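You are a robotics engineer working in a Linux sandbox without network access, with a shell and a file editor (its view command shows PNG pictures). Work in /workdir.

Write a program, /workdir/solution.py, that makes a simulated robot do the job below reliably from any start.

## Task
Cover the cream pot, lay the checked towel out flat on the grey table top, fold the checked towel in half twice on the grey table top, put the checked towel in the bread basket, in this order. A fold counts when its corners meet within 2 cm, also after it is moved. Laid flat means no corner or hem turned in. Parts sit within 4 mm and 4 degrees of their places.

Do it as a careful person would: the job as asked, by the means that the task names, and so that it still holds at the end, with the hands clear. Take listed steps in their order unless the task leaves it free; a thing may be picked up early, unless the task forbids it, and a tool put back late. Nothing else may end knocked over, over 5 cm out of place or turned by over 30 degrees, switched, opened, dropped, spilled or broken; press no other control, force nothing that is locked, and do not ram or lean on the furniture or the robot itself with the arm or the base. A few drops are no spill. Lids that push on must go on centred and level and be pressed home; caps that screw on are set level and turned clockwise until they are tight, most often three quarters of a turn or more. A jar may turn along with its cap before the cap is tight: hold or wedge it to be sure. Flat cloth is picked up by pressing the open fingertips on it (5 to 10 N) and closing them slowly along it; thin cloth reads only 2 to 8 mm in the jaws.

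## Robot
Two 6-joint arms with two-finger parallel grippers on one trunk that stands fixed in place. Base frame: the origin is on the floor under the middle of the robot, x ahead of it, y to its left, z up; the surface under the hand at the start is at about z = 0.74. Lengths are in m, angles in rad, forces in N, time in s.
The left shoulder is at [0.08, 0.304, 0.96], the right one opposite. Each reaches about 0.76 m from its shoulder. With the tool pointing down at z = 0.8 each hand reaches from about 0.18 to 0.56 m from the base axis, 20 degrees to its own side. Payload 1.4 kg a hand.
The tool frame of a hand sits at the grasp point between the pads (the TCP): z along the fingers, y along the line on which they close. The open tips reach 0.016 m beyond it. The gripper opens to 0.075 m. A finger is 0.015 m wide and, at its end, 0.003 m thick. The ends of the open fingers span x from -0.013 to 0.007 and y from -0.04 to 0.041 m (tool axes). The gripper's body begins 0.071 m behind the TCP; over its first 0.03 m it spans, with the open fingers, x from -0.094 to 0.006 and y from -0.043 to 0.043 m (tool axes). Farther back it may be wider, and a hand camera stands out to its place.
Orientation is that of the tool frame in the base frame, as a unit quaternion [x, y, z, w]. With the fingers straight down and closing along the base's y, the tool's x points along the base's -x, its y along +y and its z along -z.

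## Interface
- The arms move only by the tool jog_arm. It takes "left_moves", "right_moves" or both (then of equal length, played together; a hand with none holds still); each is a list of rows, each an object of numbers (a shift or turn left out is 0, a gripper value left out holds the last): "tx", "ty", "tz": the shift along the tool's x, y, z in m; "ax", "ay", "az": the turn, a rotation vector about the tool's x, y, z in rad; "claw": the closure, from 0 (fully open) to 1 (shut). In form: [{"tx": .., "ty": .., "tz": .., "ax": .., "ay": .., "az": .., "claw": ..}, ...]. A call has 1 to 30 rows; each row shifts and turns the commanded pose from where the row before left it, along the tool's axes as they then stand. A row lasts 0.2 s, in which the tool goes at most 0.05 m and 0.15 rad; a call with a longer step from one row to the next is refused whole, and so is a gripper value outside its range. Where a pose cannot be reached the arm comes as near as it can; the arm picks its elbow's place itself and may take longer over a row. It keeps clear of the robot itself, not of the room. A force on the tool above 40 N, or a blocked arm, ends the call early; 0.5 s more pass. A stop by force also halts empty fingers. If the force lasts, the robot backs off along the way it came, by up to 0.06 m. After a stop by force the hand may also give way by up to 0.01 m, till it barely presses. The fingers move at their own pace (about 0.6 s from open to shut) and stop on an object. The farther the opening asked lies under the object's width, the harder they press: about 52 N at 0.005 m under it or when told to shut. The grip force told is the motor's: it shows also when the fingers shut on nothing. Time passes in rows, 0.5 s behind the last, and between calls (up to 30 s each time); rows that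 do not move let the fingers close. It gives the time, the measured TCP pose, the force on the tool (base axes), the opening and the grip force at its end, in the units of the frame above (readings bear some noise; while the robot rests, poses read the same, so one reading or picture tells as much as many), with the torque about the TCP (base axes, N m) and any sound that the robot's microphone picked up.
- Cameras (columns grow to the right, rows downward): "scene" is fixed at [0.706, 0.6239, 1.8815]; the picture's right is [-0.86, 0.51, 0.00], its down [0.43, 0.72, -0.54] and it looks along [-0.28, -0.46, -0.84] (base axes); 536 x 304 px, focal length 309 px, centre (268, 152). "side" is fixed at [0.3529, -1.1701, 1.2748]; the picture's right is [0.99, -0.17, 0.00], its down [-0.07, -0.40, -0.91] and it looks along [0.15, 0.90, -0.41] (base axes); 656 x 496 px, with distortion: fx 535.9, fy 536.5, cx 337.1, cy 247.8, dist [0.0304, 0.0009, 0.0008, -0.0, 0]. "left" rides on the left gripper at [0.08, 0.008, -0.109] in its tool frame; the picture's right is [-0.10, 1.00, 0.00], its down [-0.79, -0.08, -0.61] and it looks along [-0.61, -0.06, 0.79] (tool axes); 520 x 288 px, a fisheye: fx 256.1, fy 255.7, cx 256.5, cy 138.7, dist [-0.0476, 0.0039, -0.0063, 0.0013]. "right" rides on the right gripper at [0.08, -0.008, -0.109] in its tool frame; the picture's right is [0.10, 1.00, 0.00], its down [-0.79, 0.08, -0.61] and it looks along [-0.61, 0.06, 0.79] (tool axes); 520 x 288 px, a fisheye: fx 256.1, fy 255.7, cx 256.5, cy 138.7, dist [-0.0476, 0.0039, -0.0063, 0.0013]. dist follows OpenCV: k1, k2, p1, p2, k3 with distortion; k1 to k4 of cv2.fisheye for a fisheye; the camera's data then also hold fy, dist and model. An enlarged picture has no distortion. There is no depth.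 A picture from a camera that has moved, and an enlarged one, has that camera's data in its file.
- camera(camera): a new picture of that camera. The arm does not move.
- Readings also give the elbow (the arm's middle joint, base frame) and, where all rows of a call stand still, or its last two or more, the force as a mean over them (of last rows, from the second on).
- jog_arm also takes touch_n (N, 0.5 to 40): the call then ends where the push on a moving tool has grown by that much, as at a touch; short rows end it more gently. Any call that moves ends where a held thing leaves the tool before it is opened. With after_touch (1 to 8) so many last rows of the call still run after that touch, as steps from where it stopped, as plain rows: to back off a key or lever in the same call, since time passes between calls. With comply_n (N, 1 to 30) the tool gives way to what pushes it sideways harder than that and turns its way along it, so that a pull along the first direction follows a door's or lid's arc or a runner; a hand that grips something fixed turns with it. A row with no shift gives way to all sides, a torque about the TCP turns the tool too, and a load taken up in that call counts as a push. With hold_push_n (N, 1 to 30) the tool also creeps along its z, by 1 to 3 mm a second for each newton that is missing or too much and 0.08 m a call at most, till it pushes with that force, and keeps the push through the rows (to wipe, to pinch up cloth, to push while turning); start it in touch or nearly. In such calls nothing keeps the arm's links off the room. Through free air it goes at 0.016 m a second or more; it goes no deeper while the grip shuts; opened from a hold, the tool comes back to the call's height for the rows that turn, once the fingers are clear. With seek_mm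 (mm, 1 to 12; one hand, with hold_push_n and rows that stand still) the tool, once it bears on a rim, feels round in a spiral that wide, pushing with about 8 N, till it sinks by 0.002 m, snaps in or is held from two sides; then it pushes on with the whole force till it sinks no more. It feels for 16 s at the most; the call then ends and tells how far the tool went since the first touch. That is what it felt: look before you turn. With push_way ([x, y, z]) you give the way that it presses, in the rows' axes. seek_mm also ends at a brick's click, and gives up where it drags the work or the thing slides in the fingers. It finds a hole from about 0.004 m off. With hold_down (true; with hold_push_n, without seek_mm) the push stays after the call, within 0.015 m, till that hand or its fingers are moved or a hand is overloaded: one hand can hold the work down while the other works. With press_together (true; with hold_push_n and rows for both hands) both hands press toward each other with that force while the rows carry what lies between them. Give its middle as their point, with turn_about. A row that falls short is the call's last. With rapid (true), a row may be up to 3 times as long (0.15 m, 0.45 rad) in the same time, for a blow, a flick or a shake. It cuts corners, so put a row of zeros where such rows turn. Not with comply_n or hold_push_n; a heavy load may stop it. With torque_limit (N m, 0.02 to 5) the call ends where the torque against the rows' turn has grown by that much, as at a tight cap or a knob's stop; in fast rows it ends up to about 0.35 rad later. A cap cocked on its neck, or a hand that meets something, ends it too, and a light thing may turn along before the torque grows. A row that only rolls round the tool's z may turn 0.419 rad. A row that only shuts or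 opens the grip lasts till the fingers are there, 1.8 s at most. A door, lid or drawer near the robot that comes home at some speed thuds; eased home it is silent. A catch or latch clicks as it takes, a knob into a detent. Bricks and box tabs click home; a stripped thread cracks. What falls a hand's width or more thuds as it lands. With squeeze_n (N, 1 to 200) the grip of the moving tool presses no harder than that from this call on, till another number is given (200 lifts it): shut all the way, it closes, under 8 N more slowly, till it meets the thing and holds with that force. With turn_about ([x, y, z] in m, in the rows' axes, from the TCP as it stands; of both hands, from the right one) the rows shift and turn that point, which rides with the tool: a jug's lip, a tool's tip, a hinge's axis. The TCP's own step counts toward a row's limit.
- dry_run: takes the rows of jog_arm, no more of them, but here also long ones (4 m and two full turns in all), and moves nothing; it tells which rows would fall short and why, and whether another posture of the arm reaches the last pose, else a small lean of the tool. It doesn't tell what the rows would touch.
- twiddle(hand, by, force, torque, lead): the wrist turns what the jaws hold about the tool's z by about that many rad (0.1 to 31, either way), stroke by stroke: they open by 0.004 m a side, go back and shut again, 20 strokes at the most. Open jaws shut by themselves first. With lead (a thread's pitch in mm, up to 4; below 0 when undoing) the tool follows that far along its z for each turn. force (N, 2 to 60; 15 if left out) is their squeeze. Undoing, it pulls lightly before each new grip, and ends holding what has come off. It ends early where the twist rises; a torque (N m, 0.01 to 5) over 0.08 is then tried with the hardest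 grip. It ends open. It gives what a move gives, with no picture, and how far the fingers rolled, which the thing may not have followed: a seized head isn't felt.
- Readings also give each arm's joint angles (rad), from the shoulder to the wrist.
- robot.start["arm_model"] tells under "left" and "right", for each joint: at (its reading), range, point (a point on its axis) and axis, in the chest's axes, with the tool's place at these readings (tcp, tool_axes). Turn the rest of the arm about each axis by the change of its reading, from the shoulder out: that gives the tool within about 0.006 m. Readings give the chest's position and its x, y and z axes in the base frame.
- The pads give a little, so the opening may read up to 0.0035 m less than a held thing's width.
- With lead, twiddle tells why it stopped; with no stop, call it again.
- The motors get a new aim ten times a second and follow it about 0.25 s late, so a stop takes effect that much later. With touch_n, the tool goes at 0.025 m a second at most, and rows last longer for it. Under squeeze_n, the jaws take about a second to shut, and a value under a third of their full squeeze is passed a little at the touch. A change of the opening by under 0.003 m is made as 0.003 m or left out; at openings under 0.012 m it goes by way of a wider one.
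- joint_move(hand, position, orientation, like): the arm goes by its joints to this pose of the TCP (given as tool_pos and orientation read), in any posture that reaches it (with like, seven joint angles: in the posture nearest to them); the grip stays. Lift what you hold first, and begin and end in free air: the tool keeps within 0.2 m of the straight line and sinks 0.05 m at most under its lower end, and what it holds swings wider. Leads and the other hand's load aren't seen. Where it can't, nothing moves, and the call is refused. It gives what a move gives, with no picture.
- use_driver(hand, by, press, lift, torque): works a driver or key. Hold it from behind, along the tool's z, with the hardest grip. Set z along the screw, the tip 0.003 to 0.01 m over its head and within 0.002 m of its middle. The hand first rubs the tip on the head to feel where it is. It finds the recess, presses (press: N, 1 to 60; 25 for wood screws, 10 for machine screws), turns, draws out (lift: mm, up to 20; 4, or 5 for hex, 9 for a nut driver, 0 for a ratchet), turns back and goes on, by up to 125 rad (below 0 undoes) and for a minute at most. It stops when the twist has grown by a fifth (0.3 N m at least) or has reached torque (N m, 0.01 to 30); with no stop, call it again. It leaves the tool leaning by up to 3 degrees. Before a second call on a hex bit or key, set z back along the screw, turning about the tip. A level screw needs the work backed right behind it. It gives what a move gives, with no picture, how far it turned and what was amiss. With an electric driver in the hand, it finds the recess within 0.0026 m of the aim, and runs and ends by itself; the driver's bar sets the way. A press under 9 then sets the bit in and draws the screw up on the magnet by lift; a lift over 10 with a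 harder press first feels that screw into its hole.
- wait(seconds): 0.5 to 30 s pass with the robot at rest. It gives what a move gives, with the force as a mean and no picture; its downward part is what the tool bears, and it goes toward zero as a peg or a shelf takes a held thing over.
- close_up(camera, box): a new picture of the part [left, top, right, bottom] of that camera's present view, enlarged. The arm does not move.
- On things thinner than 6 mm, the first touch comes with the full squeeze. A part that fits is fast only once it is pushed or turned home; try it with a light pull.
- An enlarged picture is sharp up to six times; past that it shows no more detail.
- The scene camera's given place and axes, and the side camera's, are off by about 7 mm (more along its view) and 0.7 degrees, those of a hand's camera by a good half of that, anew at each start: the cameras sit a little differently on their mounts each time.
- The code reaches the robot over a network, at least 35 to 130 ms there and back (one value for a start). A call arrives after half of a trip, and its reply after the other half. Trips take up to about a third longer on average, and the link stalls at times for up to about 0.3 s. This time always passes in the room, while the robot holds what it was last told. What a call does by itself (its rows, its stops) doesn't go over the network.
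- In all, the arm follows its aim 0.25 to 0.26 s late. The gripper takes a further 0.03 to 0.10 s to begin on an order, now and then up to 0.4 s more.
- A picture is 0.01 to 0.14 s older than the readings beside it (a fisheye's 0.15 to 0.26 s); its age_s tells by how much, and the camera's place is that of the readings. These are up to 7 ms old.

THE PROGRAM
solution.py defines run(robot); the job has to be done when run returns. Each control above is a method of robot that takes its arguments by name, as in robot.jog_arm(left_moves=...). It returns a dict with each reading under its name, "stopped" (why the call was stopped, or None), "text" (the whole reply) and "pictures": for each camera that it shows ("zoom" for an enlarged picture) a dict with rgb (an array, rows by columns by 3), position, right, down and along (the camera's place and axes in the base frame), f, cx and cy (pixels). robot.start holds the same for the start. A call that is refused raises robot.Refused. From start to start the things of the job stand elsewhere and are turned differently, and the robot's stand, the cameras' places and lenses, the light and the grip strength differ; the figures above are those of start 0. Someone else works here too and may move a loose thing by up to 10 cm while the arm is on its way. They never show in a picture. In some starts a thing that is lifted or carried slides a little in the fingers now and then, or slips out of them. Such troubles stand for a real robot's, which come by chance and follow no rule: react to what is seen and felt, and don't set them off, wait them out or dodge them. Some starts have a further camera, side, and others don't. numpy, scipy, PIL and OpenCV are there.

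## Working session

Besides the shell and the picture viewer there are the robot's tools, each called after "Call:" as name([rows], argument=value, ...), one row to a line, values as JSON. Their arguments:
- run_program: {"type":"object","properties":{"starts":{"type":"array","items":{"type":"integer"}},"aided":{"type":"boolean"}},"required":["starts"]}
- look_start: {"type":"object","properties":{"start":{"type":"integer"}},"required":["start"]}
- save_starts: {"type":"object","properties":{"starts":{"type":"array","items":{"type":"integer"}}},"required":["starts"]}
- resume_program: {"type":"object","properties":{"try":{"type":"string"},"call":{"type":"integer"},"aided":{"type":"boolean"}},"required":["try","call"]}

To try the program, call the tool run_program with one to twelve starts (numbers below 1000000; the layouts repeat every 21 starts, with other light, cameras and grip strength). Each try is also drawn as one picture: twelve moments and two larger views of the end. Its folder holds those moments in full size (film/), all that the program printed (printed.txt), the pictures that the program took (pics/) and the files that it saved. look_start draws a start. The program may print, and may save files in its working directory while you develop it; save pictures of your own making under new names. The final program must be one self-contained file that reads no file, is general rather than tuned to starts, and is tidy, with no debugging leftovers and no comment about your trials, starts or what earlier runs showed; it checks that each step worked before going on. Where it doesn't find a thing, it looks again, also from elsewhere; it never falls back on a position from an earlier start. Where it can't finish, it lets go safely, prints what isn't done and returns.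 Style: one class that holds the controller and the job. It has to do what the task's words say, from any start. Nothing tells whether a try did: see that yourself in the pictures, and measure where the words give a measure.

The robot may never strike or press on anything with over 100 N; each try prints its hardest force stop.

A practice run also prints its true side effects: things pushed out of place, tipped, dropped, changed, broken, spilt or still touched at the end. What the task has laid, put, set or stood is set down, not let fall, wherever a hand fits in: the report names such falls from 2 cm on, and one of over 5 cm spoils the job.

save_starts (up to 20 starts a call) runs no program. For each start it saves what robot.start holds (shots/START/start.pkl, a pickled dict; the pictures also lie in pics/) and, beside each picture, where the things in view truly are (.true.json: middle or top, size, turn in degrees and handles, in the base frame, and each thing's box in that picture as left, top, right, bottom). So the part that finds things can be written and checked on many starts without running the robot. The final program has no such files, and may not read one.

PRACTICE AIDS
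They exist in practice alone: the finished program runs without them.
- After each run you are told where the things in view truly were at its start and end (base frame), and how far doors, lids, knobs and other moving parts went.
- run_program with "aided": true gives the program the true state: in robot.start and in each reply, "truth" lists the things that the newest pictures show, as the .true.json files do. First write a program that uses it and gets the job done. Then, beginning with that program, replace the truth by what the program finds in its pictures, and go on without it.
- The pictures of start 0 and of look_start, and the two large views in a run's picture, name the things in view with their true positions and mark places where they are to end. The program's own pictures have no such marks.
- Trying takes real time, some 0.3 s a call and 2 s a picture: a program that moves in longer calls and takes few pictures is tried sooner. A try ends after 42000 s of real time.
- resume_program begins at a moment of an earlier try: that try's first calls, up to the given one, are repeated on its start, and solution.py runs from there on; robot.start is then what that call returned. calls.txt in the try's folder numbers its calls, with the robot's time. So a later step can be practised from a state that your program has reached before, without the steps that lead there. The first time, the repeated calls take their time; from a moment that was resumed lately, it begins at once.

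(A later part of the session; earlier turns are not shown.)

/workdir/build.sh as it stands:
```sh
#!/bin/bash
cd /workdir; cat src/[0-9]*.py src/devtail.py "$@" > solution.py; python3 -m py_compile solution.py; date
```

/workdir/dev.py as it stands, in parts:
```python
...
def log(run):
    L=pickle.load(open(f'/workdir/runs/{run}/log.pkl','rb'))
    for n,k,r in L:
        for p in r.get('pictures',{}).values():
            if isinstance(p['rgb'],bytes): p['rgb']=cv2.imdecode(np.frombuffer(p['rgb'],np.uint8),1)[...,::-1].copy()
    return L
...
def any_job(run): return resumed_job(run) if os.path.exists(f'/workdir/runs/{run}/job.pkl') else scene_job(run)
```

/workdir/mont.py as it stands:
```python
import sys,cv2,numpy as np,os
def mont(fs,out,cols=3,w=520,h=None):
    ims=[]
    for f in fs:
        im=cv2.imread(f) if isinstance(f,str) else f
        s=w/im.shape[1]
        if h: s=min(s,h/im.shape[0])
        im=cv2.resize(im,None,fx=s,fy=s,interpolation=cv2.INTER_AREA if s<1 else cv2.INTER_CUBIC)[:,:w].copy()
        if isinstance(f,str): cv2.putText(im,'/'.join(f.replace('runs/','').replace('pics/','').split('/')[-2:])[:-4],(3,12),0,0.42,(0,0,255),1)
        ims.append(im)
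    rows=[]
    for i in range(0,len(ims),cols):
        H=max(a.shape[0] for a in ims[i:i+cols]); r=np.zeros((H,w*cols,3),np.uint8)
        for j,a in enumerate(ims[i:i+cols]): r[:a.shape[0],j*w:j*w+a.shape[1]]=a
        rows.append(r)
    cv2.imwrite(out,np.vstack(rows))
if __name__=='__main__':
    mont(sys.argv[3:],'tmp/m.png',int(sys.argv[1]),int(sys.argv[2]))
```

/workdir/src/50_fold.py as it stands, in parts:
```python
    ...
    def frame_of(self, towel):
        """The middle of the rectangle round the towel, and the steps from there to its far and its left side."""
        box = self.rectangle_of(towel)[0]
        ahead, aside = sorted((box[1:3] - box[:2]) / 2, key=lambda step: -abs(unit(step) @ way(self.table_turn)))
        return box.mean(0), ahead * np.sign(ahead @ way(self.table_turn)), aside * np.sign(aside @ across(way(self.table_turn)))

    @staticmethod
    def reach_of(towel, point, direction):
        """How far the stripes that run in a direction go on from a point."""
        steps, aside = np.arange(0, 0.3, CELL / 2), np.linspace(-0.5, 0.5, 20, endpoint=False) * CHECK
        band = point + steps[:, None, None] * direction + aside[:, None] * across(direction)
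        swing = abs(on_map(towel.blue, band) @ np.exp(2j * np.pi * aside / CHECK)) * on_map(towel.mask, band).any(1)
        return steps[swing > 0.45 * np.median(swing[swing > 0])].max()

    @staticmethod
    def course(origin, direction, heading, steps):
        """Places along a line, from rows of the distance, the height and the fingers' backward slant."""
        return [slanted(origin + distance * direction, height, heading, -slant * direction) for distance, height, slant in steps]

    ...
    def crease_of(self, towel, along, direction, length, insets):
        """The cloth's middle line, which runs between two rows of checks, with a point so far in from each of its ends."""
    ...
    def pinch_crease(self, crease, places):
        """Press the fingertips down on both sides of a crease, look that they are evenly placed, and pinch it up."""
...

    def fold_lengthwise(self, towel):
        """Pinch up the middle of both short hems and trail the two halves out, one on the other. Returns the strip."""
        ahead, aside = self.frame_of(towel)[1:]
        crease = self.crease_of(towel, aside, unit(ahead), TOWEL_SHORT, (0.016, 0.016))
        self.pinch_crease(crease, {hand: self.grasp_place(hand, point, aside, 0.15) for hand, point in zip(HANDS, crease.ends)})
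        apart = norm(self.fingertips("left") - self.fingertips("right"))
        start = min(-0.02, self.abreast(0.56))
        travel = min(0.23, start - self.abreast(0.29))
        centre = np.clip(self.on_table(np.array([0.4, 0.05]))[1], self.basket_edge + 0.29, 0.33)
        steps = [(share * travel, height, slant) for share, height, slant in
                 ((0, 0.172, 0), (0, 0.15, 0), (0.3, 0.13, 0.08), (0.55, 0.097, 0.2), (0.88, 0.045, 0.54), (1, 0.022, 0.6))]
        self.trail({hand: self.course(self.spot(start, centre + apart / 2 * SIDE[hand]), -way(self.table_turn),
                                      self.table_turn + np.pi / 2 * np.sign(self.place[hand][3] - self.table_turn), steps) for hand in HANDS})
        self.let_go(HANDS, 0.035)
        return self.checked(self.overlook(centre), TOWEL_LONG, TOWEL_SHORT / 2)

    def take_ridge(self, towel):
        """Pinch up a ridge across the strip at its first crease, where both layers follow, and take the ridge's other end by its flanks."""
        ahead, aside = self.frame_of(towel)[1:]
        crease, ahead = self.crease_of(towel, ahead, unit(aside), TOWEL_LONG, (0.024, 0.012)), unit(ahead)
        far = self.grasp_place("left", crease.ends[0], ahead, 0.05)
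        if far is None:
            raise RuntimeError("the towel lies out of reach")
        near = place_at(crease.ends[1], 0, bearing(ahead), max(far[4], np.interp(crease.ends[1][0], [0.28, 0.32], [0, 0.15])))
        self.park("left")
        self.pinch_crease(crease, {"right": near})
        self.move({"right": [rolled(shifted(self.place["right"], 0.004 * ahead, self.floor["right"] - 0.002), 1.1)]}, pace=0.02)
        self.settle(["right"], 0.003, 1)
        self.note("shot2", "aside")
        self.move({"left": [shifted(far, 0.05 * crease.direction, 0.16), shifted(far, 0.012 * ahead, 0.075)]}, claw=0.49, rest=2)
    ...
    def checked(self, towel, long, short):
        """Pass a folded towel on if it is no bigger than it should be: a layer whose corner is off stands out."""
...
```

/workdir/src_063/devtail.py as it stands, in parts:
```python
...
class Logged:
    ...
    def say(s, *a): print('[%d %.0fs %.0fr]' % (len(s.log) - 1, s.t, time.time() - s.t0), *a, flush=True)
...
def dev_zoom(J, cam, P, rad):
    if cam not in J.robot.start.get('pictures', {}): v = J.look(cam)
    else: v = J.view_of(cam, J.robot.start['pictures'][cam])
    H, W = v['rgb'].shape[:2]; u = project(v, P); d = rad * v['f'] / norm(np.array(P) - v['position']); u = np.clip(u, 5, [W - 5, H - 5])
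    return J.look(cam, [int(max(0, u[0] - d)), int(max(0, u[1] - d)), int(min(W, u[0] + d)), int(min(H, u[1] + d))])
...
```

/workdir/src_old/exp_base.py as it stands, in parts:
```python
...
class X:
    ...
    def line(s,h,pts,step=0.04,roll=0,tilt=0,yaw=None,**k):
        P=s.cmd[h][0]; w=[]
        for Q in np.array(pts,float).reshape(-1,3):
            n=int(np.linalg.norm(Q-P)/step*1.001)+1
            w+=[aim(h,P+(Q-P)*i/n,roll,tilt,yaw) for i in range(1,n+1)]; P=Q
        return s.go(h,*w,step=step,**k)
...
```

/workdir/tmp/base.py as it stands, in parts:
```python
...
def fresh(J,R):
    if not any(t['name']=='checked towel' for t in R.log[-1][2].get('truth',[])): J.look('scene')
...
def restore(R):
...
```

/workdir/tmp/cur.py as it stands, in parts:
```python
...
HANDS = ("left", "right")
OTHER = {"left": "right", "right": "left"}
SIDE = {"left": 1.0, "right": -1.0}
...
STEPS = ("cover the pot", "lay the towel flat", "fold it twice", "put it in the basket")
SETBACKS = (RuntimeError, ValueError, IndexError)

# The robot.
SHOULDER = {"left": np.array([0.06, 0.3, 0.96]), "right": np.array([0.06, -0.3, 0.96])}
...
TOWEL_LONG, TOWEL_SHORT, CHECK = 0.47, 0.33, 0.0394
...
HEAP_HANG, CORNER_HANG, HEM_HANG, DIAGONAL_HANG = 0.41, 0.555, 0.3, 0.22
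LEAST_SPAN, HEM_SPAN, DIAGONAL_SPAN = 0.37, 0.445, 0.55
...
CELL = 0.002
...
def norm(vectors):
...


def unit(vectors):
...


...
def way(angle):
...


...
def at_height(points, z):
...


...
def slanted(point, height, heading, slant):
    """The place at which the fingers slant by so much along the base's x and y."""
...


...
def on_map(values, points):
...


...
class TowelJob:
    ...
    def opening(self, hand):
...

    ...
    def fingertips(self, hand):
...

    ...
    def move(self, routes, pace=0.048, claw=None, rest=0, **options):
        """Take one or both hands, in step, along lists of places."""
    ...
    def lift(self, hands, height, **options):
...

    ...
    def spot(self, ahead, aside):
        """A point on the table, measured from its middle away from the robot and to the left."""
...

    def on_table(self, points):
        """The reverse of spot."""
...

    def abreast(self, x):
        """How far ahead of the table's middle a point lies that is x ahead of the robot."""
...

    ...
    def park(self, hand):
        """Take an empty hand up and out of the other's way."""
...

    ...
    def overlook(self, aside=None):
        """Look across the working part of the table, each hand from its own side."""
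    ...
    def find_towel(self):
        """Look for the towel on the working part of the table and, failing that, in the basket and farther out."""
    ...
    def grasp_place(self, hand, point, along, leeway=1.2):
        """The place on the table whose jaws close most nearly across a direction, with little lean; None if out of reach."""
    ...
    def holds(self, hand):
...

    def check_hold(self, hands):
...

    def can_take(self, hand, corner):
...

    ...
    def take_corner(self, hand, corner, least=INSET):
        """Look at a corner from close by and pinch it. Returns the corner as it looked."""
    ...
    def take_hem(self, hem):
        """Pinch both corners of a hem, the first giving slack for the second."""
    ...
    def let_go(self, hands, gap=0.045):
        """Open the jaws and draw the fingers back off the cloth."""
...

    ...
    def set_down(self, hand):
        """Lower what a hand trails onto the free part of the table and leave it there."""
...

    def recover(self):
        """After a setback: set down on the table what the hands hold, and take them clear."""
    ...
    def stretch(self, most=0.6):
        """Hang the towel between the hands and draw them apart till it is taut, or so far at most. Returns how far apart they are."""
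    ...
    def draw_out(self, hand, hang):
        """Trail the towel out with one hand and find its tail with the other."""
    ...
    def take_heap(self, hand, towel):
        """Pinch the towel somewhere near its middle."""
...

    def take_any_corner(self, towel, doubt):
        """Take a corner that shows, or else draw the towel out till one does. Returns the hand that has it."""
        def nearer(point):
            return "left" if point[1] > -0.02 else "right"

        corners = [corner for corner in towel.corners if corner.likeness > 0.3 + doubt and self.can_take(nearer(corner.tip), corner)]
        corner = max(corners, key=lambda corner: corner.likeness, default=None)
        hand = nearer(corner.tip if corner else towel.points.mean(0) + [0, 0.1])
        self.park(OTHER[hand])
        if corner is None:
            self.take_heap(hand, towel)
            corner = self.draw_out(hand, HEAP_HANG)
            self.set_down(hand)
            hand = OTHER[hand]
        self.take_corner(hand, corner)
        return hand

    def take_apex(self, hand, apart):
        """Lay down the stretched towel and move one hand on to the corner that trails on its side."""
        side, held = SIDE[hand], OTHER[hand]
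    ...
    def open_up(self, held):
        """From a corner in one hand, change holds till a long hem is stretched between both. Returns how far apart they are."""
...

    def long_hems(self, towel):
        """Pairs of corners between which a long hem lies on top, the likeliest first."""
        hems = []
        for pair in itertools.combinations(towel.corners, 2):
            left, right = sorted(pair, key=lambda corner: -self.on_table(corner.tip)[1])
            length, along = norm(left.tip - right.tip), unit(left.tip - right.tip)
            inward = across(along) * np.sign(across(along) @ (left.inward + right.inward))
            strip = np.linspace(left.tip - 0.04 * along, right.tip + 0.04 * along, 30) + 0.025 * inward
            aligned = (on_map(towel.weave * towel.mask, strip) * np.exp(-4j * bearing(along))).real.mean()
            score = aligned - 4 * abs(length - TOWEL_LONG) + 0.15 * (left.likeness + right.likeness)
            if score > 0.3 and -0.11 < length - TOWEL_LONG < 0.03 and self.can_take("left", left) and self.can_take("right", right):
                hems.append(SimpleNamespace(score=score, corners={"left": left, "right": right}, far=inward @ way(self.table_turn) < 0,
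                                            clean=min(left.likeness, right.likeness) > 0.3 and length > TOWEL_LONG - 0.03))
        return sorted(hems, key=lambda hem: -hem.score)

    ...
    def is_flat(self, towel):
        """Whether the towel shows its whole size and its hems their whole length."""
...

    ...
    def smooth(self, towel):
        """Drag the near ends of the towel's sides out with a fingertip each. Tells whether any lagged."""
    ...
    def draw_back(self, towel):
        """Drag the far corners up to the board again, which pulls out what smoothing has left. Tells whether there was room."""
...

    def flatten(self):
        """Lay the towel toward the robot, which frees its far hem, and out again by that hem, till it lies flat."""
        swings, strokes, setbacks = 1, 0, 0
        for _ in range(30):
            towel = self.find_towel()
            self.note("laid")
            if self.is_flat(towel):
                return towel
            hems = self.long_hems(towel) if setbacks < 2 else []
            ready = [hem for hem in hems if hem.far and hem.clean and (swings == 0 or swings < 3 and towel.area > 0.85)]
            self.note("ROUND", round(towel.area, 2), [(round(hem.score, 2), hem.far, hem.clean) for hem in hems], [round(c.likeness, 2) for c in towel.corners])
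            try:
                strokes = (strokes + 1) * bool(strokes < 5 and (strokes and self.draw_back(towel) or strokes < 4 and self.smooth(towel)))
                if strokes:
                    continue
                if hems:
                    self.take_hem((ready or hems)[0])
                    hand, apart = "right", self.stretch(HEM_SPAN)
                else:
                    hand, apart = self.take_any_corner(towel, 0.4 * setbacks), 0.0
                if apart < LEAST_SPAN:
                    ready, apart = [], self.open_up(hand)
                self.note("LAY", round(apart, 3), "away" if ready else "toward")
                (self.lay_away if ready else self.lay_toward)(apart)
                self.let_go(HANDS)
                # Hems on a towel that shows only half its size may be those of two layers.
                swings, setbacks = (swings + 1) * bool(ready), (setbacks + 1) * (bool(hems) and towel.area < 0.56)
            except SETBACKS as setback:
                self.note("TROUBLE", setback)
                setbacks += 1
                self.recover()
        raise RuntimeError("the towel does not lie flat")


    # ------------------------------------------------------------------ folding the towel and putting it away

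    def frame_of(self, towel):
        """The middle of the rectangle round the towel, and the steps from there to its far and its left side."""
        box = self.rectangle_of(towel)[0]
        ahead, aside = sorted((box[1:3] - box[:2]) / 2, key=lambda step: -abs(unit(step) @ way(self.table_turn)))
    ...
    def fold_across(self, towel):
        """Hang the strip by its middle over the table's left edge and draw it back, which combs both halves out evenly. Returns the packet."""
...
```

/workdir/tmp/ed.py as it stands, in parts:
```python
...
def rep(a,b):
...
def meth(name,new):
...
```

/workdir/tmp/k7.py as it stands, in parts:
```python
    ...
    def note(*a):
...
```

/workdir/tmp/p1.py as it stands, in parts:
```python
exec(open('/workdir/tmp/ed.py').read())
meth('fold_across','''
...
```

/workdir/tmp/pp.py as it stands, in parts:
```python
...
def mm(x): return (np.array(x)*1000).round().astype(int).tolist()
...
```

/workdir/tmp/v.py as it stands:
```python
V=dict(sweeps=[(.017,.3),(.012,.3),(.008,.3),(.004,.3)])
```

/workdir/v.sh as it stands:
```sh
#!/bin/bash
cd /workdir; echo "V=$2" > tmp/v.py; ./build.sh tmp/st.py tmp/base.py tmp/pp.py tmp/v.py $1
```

```bash
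cd /workdir; cat > tmp/p2.py <<'EOF'
exec(open('/workdir/tmp/ed.py').read())
rep('''                                            clean=min(left.likeness, right.likeness) > 0.3 and length > TOWEL_LONG - 0.03))
''','''                                            clean=min(left.likeness, right.likeness) > 0.3 and length > TOWEL_LONG - 0.03,
                                            pale=self.is_pale(towel, np.linspace(left.tip, right.tip, 120), inward)))
''')
rep('''    def long_hems(self, towel):
''','''    @staticmethod
    def is_pale(towel, line, inward):
        """Whether the hem along a line is the one whose outermost checks are paler than the next."""
        steps = np.outer(np.arange(-0.03, 0.07, CELL), inward)
        edge = line + steps[on_map(towel.mask, line[:, None] + steps).argmax(1)]
        return on_map(towel.blue, edge + 0.004 * inward).mean() < on_map(towel.blue, edge + 0.02 * inward).mean()

    def long_hems(self, towel):
''')
meth('take_any_corner','''
    def take_any_corner(self, towel, doubt):
        """Take a corner that shows, or else draw the towel out till one does. Returns the hand that has it."""
        def nearer(point):
            return "left" if point[1] > -0.02 else "right"

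        corners = [corner for corner in towel.corners if corner.likeness > 0.3 + doubt and self.can_take(nearer(corner.tip), corner)]
        corner = max(corners, key=lambda corner: corner.likeness, default=None)
        hand = nearer(corner.tip if corner else towel.points.mean(0) + [0, 0.1])
        self.park(OTHER[hand])
        if corner is None:
            self.take_heap(hand, towel)
            corner = self.draw_out(hand, HEAP_HANG)
            self.set_down(hand)
            hand = OTHER[hand] if self.can_take(OTHER[hand], corner) else hand
            self.park(OTHER[hand])
        self.take_corner(hand, corner)
        return hand
''')
meth('flatten','''
    def flatten(self):
        """Lay the towel toward the robot, which frees its far hem, and out again by that hem, till it lies flat."""
        swings, strokes, setbacks, turns = 1, 0, 0, 0
        while True:
            towel = self.find_towel()
            self.note("laid")
            hems = self.long_hems(towel) if setbacks < 2 else []
            # The folds come out most evenly with the pale hem far, so the other hem is turned toward the robot.
            far = [hem for hem in hems if hem.far][:1]
            turning = [hem for hem in far if not hem.pale and turns < 3]
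            if self.is_flat(towel) and not turning:
                return towel
            if self.state["time_s"] > TIME_LIMIT:
                raise RuntimeError("the towel does not lie flat")
            ready = [hem for hem in far if hem.clean and not turning and (swings == 0 or swings < 3 and towel.area > 0.85)]
            self.note("ROUND", round(towel.area, 2), [(round(hem.score, 2), hem.far, hem.clean, hem.pale) for hem in hems], [round(c.likeness, 2) for c in towel.corners])
            try:
                strokes = (strokes + 1) * bool(not turning and strokes < 5 and (strokes and self.draw_back(towel) or strokes < 4 and self.smooth(towel)))
                if strokes:
                    continue
                turns += len(turning)
                if hems:
                    self.take_hem(max(ready or turning or hems, key=lambda hem: hem.score - 0.2 * hem.pale))
                    hand, apart = "right", self.stretch(HEM_SPAN)
                else:
                    hand, apart = self.take_any_corner(towel, 0.4 * setbacks), 0.0
                if apart < LEAST_SPAN:
                    ready, apart = [], self.open_up(hand)
                self.note("LAY", round(apart, 3), "away" if ready else "toward")
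                (self.lay_away if ready else self.lay_toward)(apart)
                self.let_go(HANDS)
                # Hems on a towel that shows only half its size may be those of two layers.
                swings, setbacks = (swings + 1) * bool(ready), (setbacks + 1) * (bool(hems) and towel.area < 0.56)
            except SETBACKS as setback:
                self.note("TROUBLE", setback)
                setbacks += 1
                self.recover()
''')
rep('''SETBACKS = (RuntimeError, ValueError, IndexError)
''','''SETBACKS = (RuntimeError, ValueError, IndexError)
TIME_LIMIT = 1500
''')
meth('trail','')
meth('course','')
meth('fold_lengthwise','''
    def fold_lengthwise(self, towel):
        """Pinch up the middle of both short hems and trail the two halves out, one on the other. Returns the strip."""
        ahead, aside = self.frame_of(towel)[1:]
        crease = self.crease_of(towel, aside, unit(ahead), TOWEL_SHORT, (0.016, 0.016))
        self.pinch_crease(crease, {hand: self.grasp_place(hand, point, aside, 0.15) for hand, point in zip(HANDS, crease.ends)})
        return self.checked(self.overlook(self.trail_halves()), TOWEL_LONG, TOWEL_SHORT / 2)

    def trail_halves(self):
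        """Lift the towel by its crease and swing it toward the robot, so briskly that both hems trail as they land. Returns how far to the left it lies."""
        apart = norm(self.fingertips("left") - self.fingertips("right"))
        start = min(-0.02, self.abreast(0.56))
        travel = min(0.23, start - self.abreast(0.29))
        centre = np.clip(self.on_table(np.array([0.4, 0.05]))[1], self.basket_edge + 0.29, 0.33)
        steps = ((0, 0.172), (0.115, 0.098), (travel - 0.035, 0.046), (travel - 0.01, 0.03), (travel, 0.022))
        courses = {hand: [slanted(self.spot(start - distance, centre + apart / 2 * SIDE[hand]), height,
                                  self.table_turn + np.pi / 2 * np.sign(self.place[hand][3] - self.table_turn), 0.6 * way(self.table_turn))
                          for distance, height in steps] for hand in HANDS}
        self.lift(HANDS, 0.142, pace=0.03)
        self.note("shot2", "lifted")
        self.move({hand: course[:1] for hand, course in courses.items()}, pace=0.03, rest=5)
        self.check_hold(HANDS)
        self.note("shot2", "hangs")
        self.move({hand: course[1:] for hand, course in courses.items()}, pace=0.148, rest=1, rapid=True)
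        self.check_hold(HANDS)
        self.note("shot2", "down")
        self.let_go(HANDS, 0.035)
        return centre
''')
EOF
python3 tmp/p2.py; export OMP_NUM_THREADS=1; python3 tmp/k7.py 0 1 2 4 12 15 16; sed -n 1,12p src/50_fold.py; python3 - <<'EOF'
import sys; sys.path.insert(0,'/workdir')
from dev import *
L=log('061_start143')
for i in range(366,380): print(i,L[i][0],L[i][2].get('time_s'),L[i][2].get('left_tool_pos'),L[i][2].get('left_orientation'),L[i][2].get('right_orientation'))
EOF
```

```text
0 [ 0.48 -0.02] strip [0.35 0.07] tilt [[0.0, 0.0]] 0.0 end [ 0.34  0.13 -0.3 ] 0.0 xt -0.281 -0.054 ytmax 0.41 gap 0.034 ([0.29, 0.18, -0.3], 0.4) []
1 [ 0.58 -0.22] strip [0.39 0.05] tilt [[0.0, 0.0]] 0.0 end [ 0.44  0.07 -0.3 ] 0.1 xt -0.281 -0.054 ytmax 0.55 gap 0.036 ([0.39, 0.12, -0.3], 0.0) []
2 [ 0.64 -0.18] strip [0.39 0.05] tilt [[0.0, 0.0]] 0.0 end [ 0.49  0.08 -0.3 ] 0.23 xt -0.281 -0.054 ytmax 0.51 gap 0.036 ([0.44, 0.13, -0.3], 0.0) []
4 [ 0.54 -0.38] strip [ 0.35 -0.04] tilt [[0.0, 0.0]] 0.0 end [ 0.39 -0.08 -0.3 ] 0.57 xt -0.281 -0.054 ytmax 0.55 gap 0.03 ([0.34, -0.03, -0.3], 0.0) []
12 [ 0.54 -0.08] strip [0.35 0.05] tilt [[0.0, 0.0]] 0.0 end [ 0.39  0.08 -0.3 ] 0.0 xt -0.281 -0.054 ytmax 0.41 gap 0.034 ([0.34, 0.13, -0.3], 0.0) []
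15 [ 0.48 -0.12] strip [0.35 0.05] tilt [[0.0, 0.0]] 0.0 end [ 0.34  0.08 -0.3 ] 0.0 xt -0.281 -0.054 ytmax 0.46 gap 0.034 ([0.29, 0.13, -0.3], 0.4) []
16 [ 0.58 -0.02] strip [0.39 0.13] tilt [[0.0, 0.0]] 0.0 end [ 0.44  0.13 -0.3 ] 0.0 xt -0.281 -0.054 ytmax 0.41 gap 0.036 ([0.39, 0.18, -0.3], 0.0) []

    # ------------------------------------------------------------------ folding the towel and putting it away

    def frame_of(self, towel):
        """The middle of the rectangle round the towel, and the steps from there to its far and its left side."""
        box = self.rectangle_of(towel)[0]
        ahead, aside = sorted((box[1:3] - box[:2]) / 2, key=lambda step: -abs(unit(step) @ way(self.table_turn)))
        return box.mean(0), ahead * np.sign(ahead @ way(self.table_turn)), aside * np.sign(aside @ across(way(self.table_turn)))

    @staticmethod
    def reach_of(towel, point, direction):
        """How far the stripes that run in a direction go on from a point."""
366 jog_arm 615.2 [0.4373, 0.2747, 0.7564] [0.755, 0.656, 0.007, -0.005] [-0.701, 0.713, 0.003, 0.002]
367 jog_arm 621.2 [0.44, 0.2767, 0.7563] [0.754, 0.657, 0.013, -0.008] [-0.701, 0.713, -0.001, 0.002]
368 jog_arm 622.4 [0.4334, 0.2766, 0.7731] [0.754, 0.657, 0.005, -0.01] [-0.701, 0.713, -0.001, -0.003]
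369 camera None None None None
370 camera None None None None
371 jog_arm 624.1 [0.435, 0.2767, 0.9259] [0.754, 0.657, 0.005, -0.009] [-0.702, 0.712, 0.001, -0.002]
372 jog_arm 626.7 [0.5591, 0.256, 0.9396] [0.751, 0.656, 0.053, 0.054] [-0.702, 0.704, -0.046, 0.099]
373 close_up None None None None
374 close_up None None None None
375 jog_arm 631.1 [0.3293, 0.2628, 0.7813] [0.716, 0.63, 0.221, 0.204] [0.676, -0.676, 0.2, -0.217]
376 close_up None None None None
377 close_up None None None None
378 jog_arm 632.3 [0.3245, 0.2637, 0.7795] [0.713, 0.634, 0.223, 0.2] [-0.672, 0.675, -0.208, 0.221]
379 jog_arm 633.3 [0.3243, 0.2635, 0.78] [0.712, 0.634, 0.226, 0.2] [-0.671, 0.677, -0.21, 0.218]
```

```bash
cd /workdir; export OMP_NUM_THREADS=1; cat > tmp/t3.py <<'EOF'
def pairs(C): return [mm(C[a]-C[b]) for a,b in ((0,3),(1,2),(0,1),(2,3))]
def watch(J,R):
    base=J.note
    def note(*a):
        if a[0]=='folded':
            towel=a[1]; C=fresh(J,R); R.say('FOLDED',round(towel.area,3),(a[2]*1000).round(1),'GAP',pairs(C),'at',mm(C))
            dev_zoom(J,'scene',at_height(towel.points.mean(0),.75),.27 if towel.area>.4 else .17); return
        if a[0]=='ridge': return
        if a[0]=='shot2':
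            H=[J.fingertips(h) for h in HANDS if J.holds(h)]
            if H and a[1] in('hangs','down'):
                P=np.mean(H,0); P[2]=(P[2]+.74)/2
                for cam in ('side','scene'):
                    if cam in R.start['pictures']: dev_zoom(J,cam,P,.27)
            C=fresh(J,R); R.say(*a,'gaps',pairs(C),'at',mm(C),mm(H)); return
        base(*a)
    J.note=note
def experiment(R):
    J,s=restore(R); watch(J,R); J.floor['left']=-.0047
    t=J.checked(J.overlook(J.trail_halves()),TOWEL_LONG,TOWEL_SHORT/2)
    if V.get('stop'): return
    J.fold_across(t)
EOF
./v.sh tmp/t3.py "dict()"
```

```text
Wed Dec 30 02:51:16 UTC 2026
```

Call:
resume_program(try="061_start143", call=370, aided=true)

```text
start 143: the program ran to its end; ended at 701 s after 57 calls; force stops 0; side effects: none; picture: runs/064_start143/film.png
truly, at the start (base frame, m): sour cream lid middle [0.695, 0.179, 0.764], turned -11.0 degrees; checked towel middle [0.459, 0.22, 0.766], its own corners [[0.377, 0.162, 0.741], [0.391, 0.302, 0.741], [0.451, 0.236, 0.799], [0.473, 0.118, 0.763]], 19% lying open; grey table top top [0.585, -0.225, 0.74], turned -90.0 degrees; basket top [0.441, -0.586, 0.745], turned -103.0 degrees
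truly, at the end (base frame, m): sour cream lid middle [0.638, 0.081, 0.814], turned -22.0 degrees; checked towel middle [0.429, 0.183, 0.744], its own corners [[0.539, 0.267, 0.741], [0.533, 0.267, 0.749], [0.535, 0.268, 0.751], [0.541, 0.26, 0.741]], 26% lying open; grey table top top [0.585, -0.225, 0.74], turned -90.0 degrees; basket top [0.441, -0.586, 0.745], turned -103.0 degrees; sour cream pot middle [0.635, 0.08, 0.775], turned -90.0 degrees; serving board middle [0.635, 0.13, 0.744], turned -90.0 degrees
```

```bash
cd /workdir; cat runs/064_start143/out.txt | cut -c1-280; ls runs/064_start143/pics | grep png | tail -30 | tr '\n' ' '; cat tmp/yy.py
```

```text
[2 624s 9r] restored 061_start143
[3 625s 21r] shot2 lifted gaps [[3, -11, 0], [-23, 0, 2], [-30, -470, -1], [56, 459, -1]] at [[385, -171, 749], [415, 299, 750], [438, 299, 748], [382, -160, 749]] [[426, 288, 894], [396, -155, 898]]
[6 628s 51r] shot2 hangs gaps [[-7, -6, -6], [-20, -3, -3], [6, -465, 0], [7, 462, -3]] at [[557, -179, 779], [551, 286, 779], [571, 289, 782], [564, -173, 785]] [[561, 271, 922], [555, -165, 926]]
[9 630s 71r] shot2 down gaps [[-10, 16, 4], [-3, -14, -12], [-1, -436, 20], [-6, 466, -4]] at [[474, -163, 761], [475, 273, 741], [478, 287, 753], [484, -179, 757]] [[335, 268, 764], [330, -165, 762]]
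[10 631s 80r] setting left right
[10 631s 80r] left [0.328 0.272 0.761]
[10 631s 80r] right [ 0.324 -0.171  0.759]
[18 638s 112r] FOLDED 0.531 [15.8  6.4] GAP [[-10, 16, 4], [-4, -14, -11], [-1, -435, 20], [-5, 465, -5]] at [[470, -163, 761], [471, 272, 741], [475, 286, 752], [480, -179, 757]]
[19 638s 114r] aim [5, 4, 3, 3, 1, 3, 3]
[24 648s 139r] misses {'right': np.float64(-1.6)}
[28 657s 231r] pinched {'right': 0.0046}
[30 660s 263r] shot2 aside gaps [[-9, 17, 4], [-1, -15, -8], [-17, -409, 20], [9, 441, -8]] at [[445, -146, 761], [462, 263, 741], [463, 278, 749], [454, -163, 757]] [[333, 55, 771]]
[32 664s 291r] hem [-14. -14.] [-7.857 14.322] [ 0.467  0.053  0.74  -0.004  0.05   0.   ] {'left': -0.0047, 'right': np.float64(0.004124752703874246)}
[38 670s 351r] shot2 gripped 0.0032 gaps [[-6, 15, 2], [-3, -14, -12], [-13, -404, 18], [10, 433, -4]] at [[452, -144, 759], [465, 260, 741], [468, 274, 753], [458, -159, 757]] [[451, 56, 743], [333, 54, 771]]
[40 675s 398r] shot2 tilted gaps [[-2, -13, -11], [-3, -1, 1], [4, -18, 1], [-3, 6, -13]] at [[536, 87, 846], [532, 105, 845], [535, 106, 844], [538, 100, 857]] [[424, 105, 1031], [315, 107, 981]]
[40 675s 398r] setting right
[40 675s 398r] right [0.315 0.107 0.981]
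[46 684s 493r] shot2 hangs gaps [[3, -11, -8], [-14, 6, -4], [0, -19, -4], [17, 2, 0]] at [[478, 439, 828], [478, 458, 832], [492, 452, 836], [475, 450, 836]] [[363, 433, 1012]]
[47 691s 540r] shot2 drawn gaps [[-3, 7, 0], [-2, -1, -2], [5, 0, -8], [-6, 8, 10]] at [[538, 269, 741], [533, 269, 749], [535, 270, 751], [541, 262, 741]] [[439, 72, 772]]
[48 692s 547r] setting left
[48 692s 547r] left [0.434 0.072 0.763]
[56 700s 588r] FOLDED 0.269 [17.   8.2] GAP [[-2, 7, 0], [-2, -1, -2], [6, 0, -8], [-6, 8, 10]] at [[539, 267, 741], [533, 267, 749], [535, 268, 751], [541, 260, 741]]
[57 700s 590r] end
416_right.png 419_scene.png 422_zoom.png 423_zoom.png 425_zoom.png 426_zoom.png 431_zoom.png 432_zoom.png 434_zoom.png 435_zoom.png 436_zoom.png 441_right.png 450_zoom.png 463_zoom.png 464_zoom.png 471_zoom.png 472_zoom.png 474_zoom.png 475_zoom.png 476_zoom.png """yy.py RUN_START COLS [from [to]]: all fixed-camera zooms and plain hand pictures"""
import sys; sys.path.insert(0,'.')
from dev import *
ims=[]; cols=int(sys.argv[2]); lo,hi=(list(map(int,sys.argv[3:]))+[0,9999][len(sys.argv)-3:])
for run in sys.argv[1].split(','):
  for i,(n,k,r) in enumerate(log(run)):
    if lo<=i<=hi and (n=='close_up' and k['camera'] not in S.HANDS or n=='camera' and k['camera'] in S.HANDS):
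        im=r['pictures']['zoom' if n=='close_up' else k['camera']]['rgb'][...,::-1].copy()
        if n=='camera': im=im[:,70:450].copy()
        ims.append(label(im,str(i)))
mont(ims,'tmp/m.png',cols,1560//cols)
```

```bash
cd /workdir; export OMP_NUM_THREADS=1; python3 tmp/yy.py 064_start143 3 0 20
```

```text
(no output)
```

View /workdir/tmp/m.png

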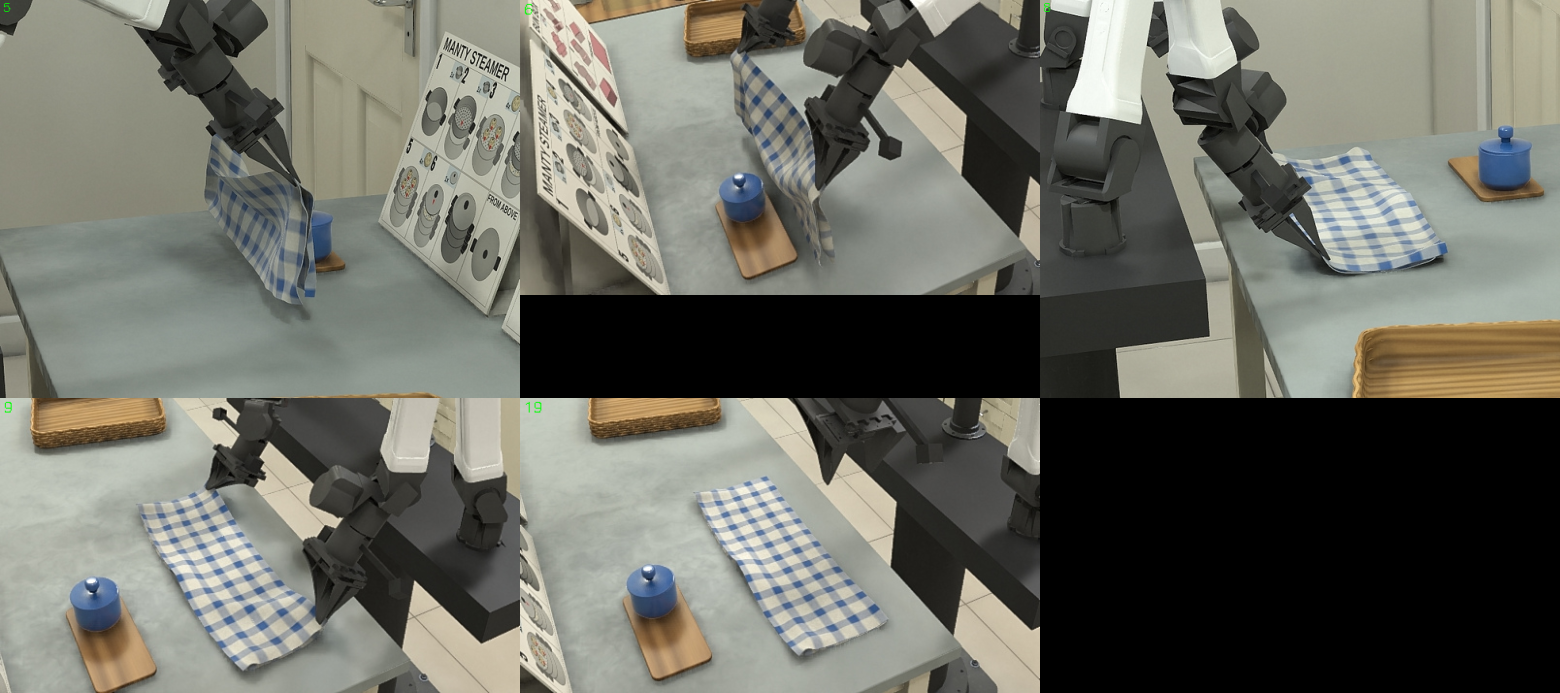

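```bash
cd /workdir; export OMP_NUM_THREADS=1; python3 - <<'EOF'
import sys; sys.path.insert(0,'.')
from dev import *
J,V,L=any_job('064_start143')
ims=[]
for i in (5,8):
    im=L[i][2]['pictures']['zoom']['rgb'][...,::-1]; h,w=im.shape[:2]; ims.append(cv2.resize(im[int(.25*h):int(.8*h),int(.3*w):int(.9*w)],None,fx=2,fy=2,interpolation=cv2.INTER_CUBIC))
for i in (14,15,17,18):
    if i in V: ims.append(V[i]['rgb'][...,::-1].copy())
mont(ims,'tmp/m.png',2,780)
EOF
```

```text
(no output)
```

View /workdir/tmp/m.png

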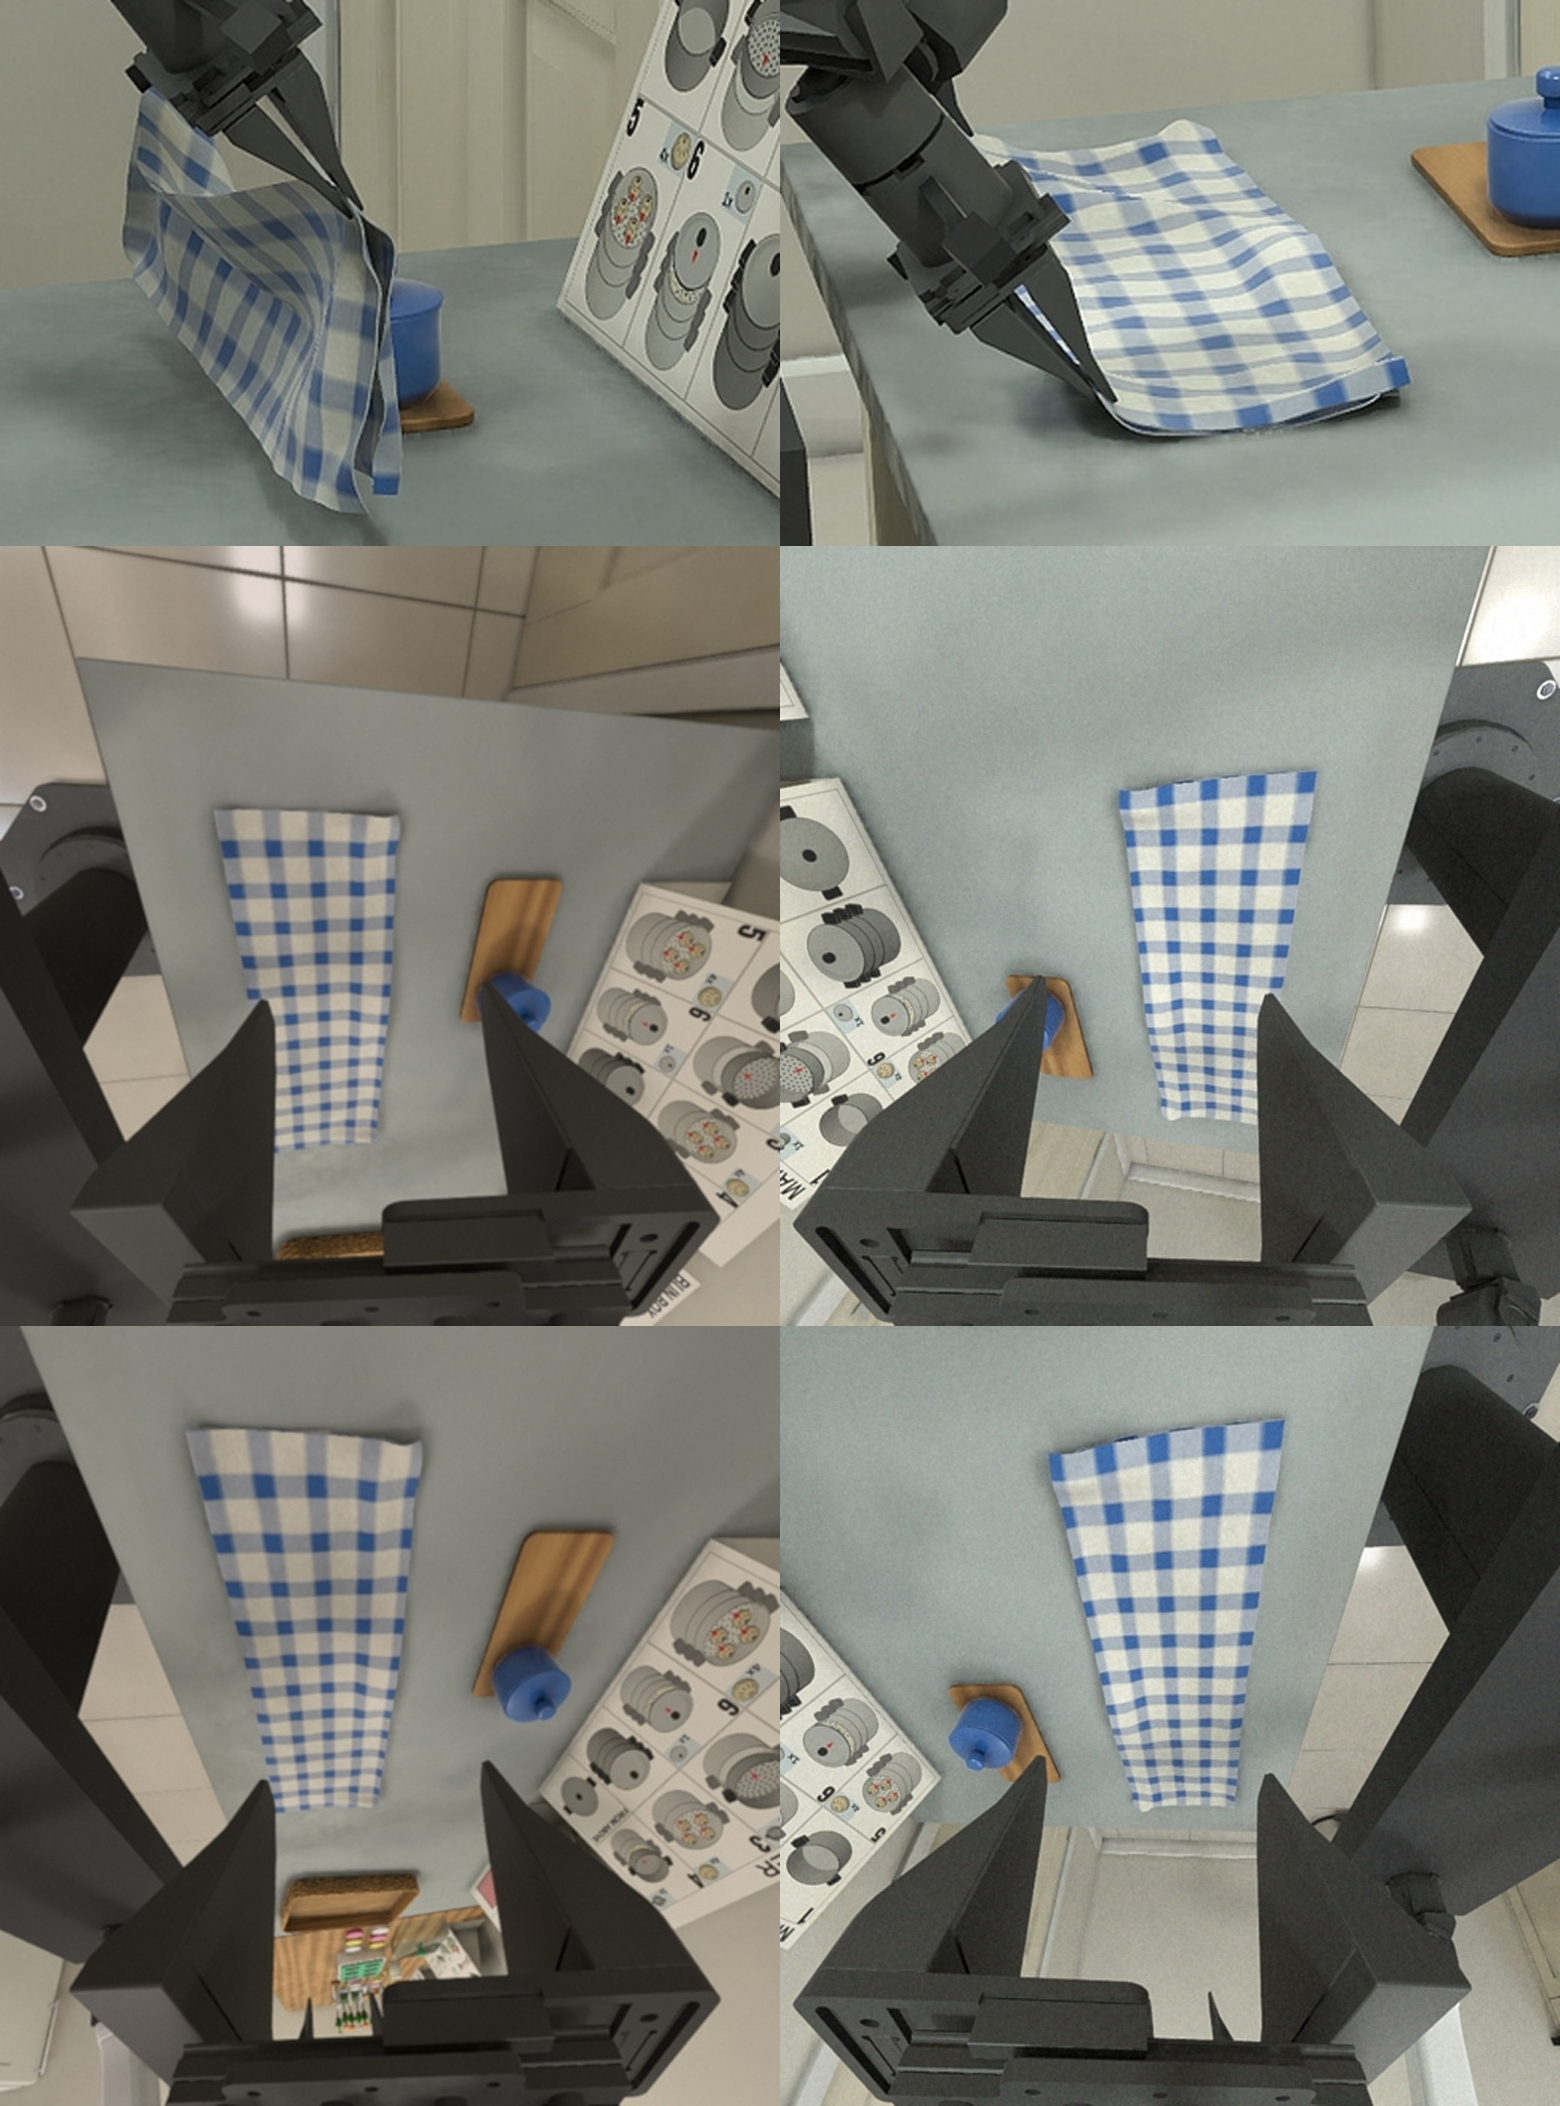

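```bash
cd /workdir; cat > tmp/t4.py <<'EOF'
def pairs(C): return [mm(C[a]-C[b]) for a,b in ((0,3),(1,2),(0,1),(2,3))]
ROWS={
 'fling':lambda T:[(0,.172),(.115,.098),(T-.035,.046),(T-.01,.03),(T,.022)],
 'mid':lambda T:[(0,.172),(.06,.14),(.12,.095),(.165,.06),(T-.03,.04),(T-.01,.03),(T,.022)],
 'high':lambda T:[(0,.185),(.09,.135),(.16,.075),(T-.03,.04),(T-.01,.03),(T,.022)],
 'kick':lambda T:[(0,.172),(.08,.125),(.11,.105),(.13,.088),(.15,.072),(.17,.056),(.19,.043),(.21,.031),(T,.022)],
 'slow':lambda T:[(0,.172),(0,.15),(.3*T,.13),(.55*T,.097),(.88*T,.045),(T,.022)]}
def experiment(R):
    J,s=restore(R); J.note=lambda *a:None
    apart=norm(J.fingertips('left')-J.fingertips('right')); start=min(-.02,J.abreast(.56)); centre=np.clip(J.on_table(np.array([.4,.05]))[1],J.basket_edge+.29,.33)
    H={h:J.table_turn+np.pi/2*np.sign(J.place[h][3]-J.table_turn) for h in HANDS}
    for name,s0,extra,T in V['vs']:
        rows=ROWS[name](T)
        cs={h:[slanted(J.spot(start-d,centre+(apart+extra)/2*SIDE[h]),z,H[h],np.interp(d,[0,T*.9],[s0,.6])*way(J.table_turn)) for d,z in rows] for h in HANDS}
        J.lift(HANDS,.16,pace=.035); J.move({h:c[:1] for h,c in cs.items()},pace=.035,rest=4)
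        C=fresh(J,R); hang=pairs(C); ap=mm(norm(J.fingertips('left')-J.fingertips('right')))
        if V.get('pics'): dev_zoom(J,'side',np.r_[J.spot(start,centre),.84],.2)
        J.move({h:c[1:] for h,c in cs.items()},**(dict(pace=.02,rest=1) if name=='slow' else dict(pace=.148,rest=1,rapid=True)))
        C=fresh(J,R); R.say(name,s0,extra,T,'apart',ap,'hang',hang[:2],'DOWN',pairs(C),'z',mm(C[:,2]-.74),'len',mm(C[:,0]-(J.fingertips('left')+J.fingertips('right'))[0]/2),[round(J.opening(h),4) for h in HANDS])
        J.check_hold(HANDS)
EOF
./v.sh tmp/t4.py "dict(pics=1,vs=[('fling',0.2,.012,.23),('mid',0.2,.012,.23),('kick',0.2,.012,.23),('slow',0,.012,.23),('high',0.2,.012,.23),('fling',0.6,.012,.23),('mid',0.6,.012,.23),('mid',0.2,.02,.23),('fling',0.2,.02,.23),('mid',0.2,0,.23)])"
```

```text
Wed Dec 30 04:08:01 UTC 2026
```

Call:
resume_program(try="061_start143", call=370, aided=true)

```text
start 143: the program ran to its end; ended at 691 s after 42 calls; force stops 0; side effects: br towel is still touched; picture: runs/065_start143/film.png
truly, at the start (base frame, m): sour cream lid middle [0.695, 0.179, 0.764], turned -11.0 degrees; checked towel middle [0.459, 0.22, 0.766], its own corners [[0.377, 0.162, 0.741], [0.391, 0.302, 0.741], [0.451, 0.236, 0.799], [0.473, 0.118, 0.763]], 19% lying open; grey table top top [0.585, -0.225, 0.74], turned -90.0 degrees; basket top [0.441, -0.586, 0.745], turned -103.0 degrees
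truly, at the end (base frame, m): sour cream lid middle [0.638, 0.081, 0.814], turned -22.0 degrees; checked towel middle [0.407, 0.052, 0.744], its own corners [[0.482, -0.187, 0.746], [0.475, 0.29, 0.744], [0.478, 0.29, 0.745], [0.482, -0.18, 0.747]], 50% lying open; grey table top top [0.585, -0.225, 0.74], turned -90.0 degrees; basket top [0.441, -0.586, 0.745], turned -103.0 degrees; serving board middle [0.635, 0.13, 0.744], turned -90.0 degrees; sour cream pot middle [0.635, 0.08, 0.775], turned -90.0 degrees; bread basket middle [0.441, -0.586, 0.762], turned -103.0 degrees
```

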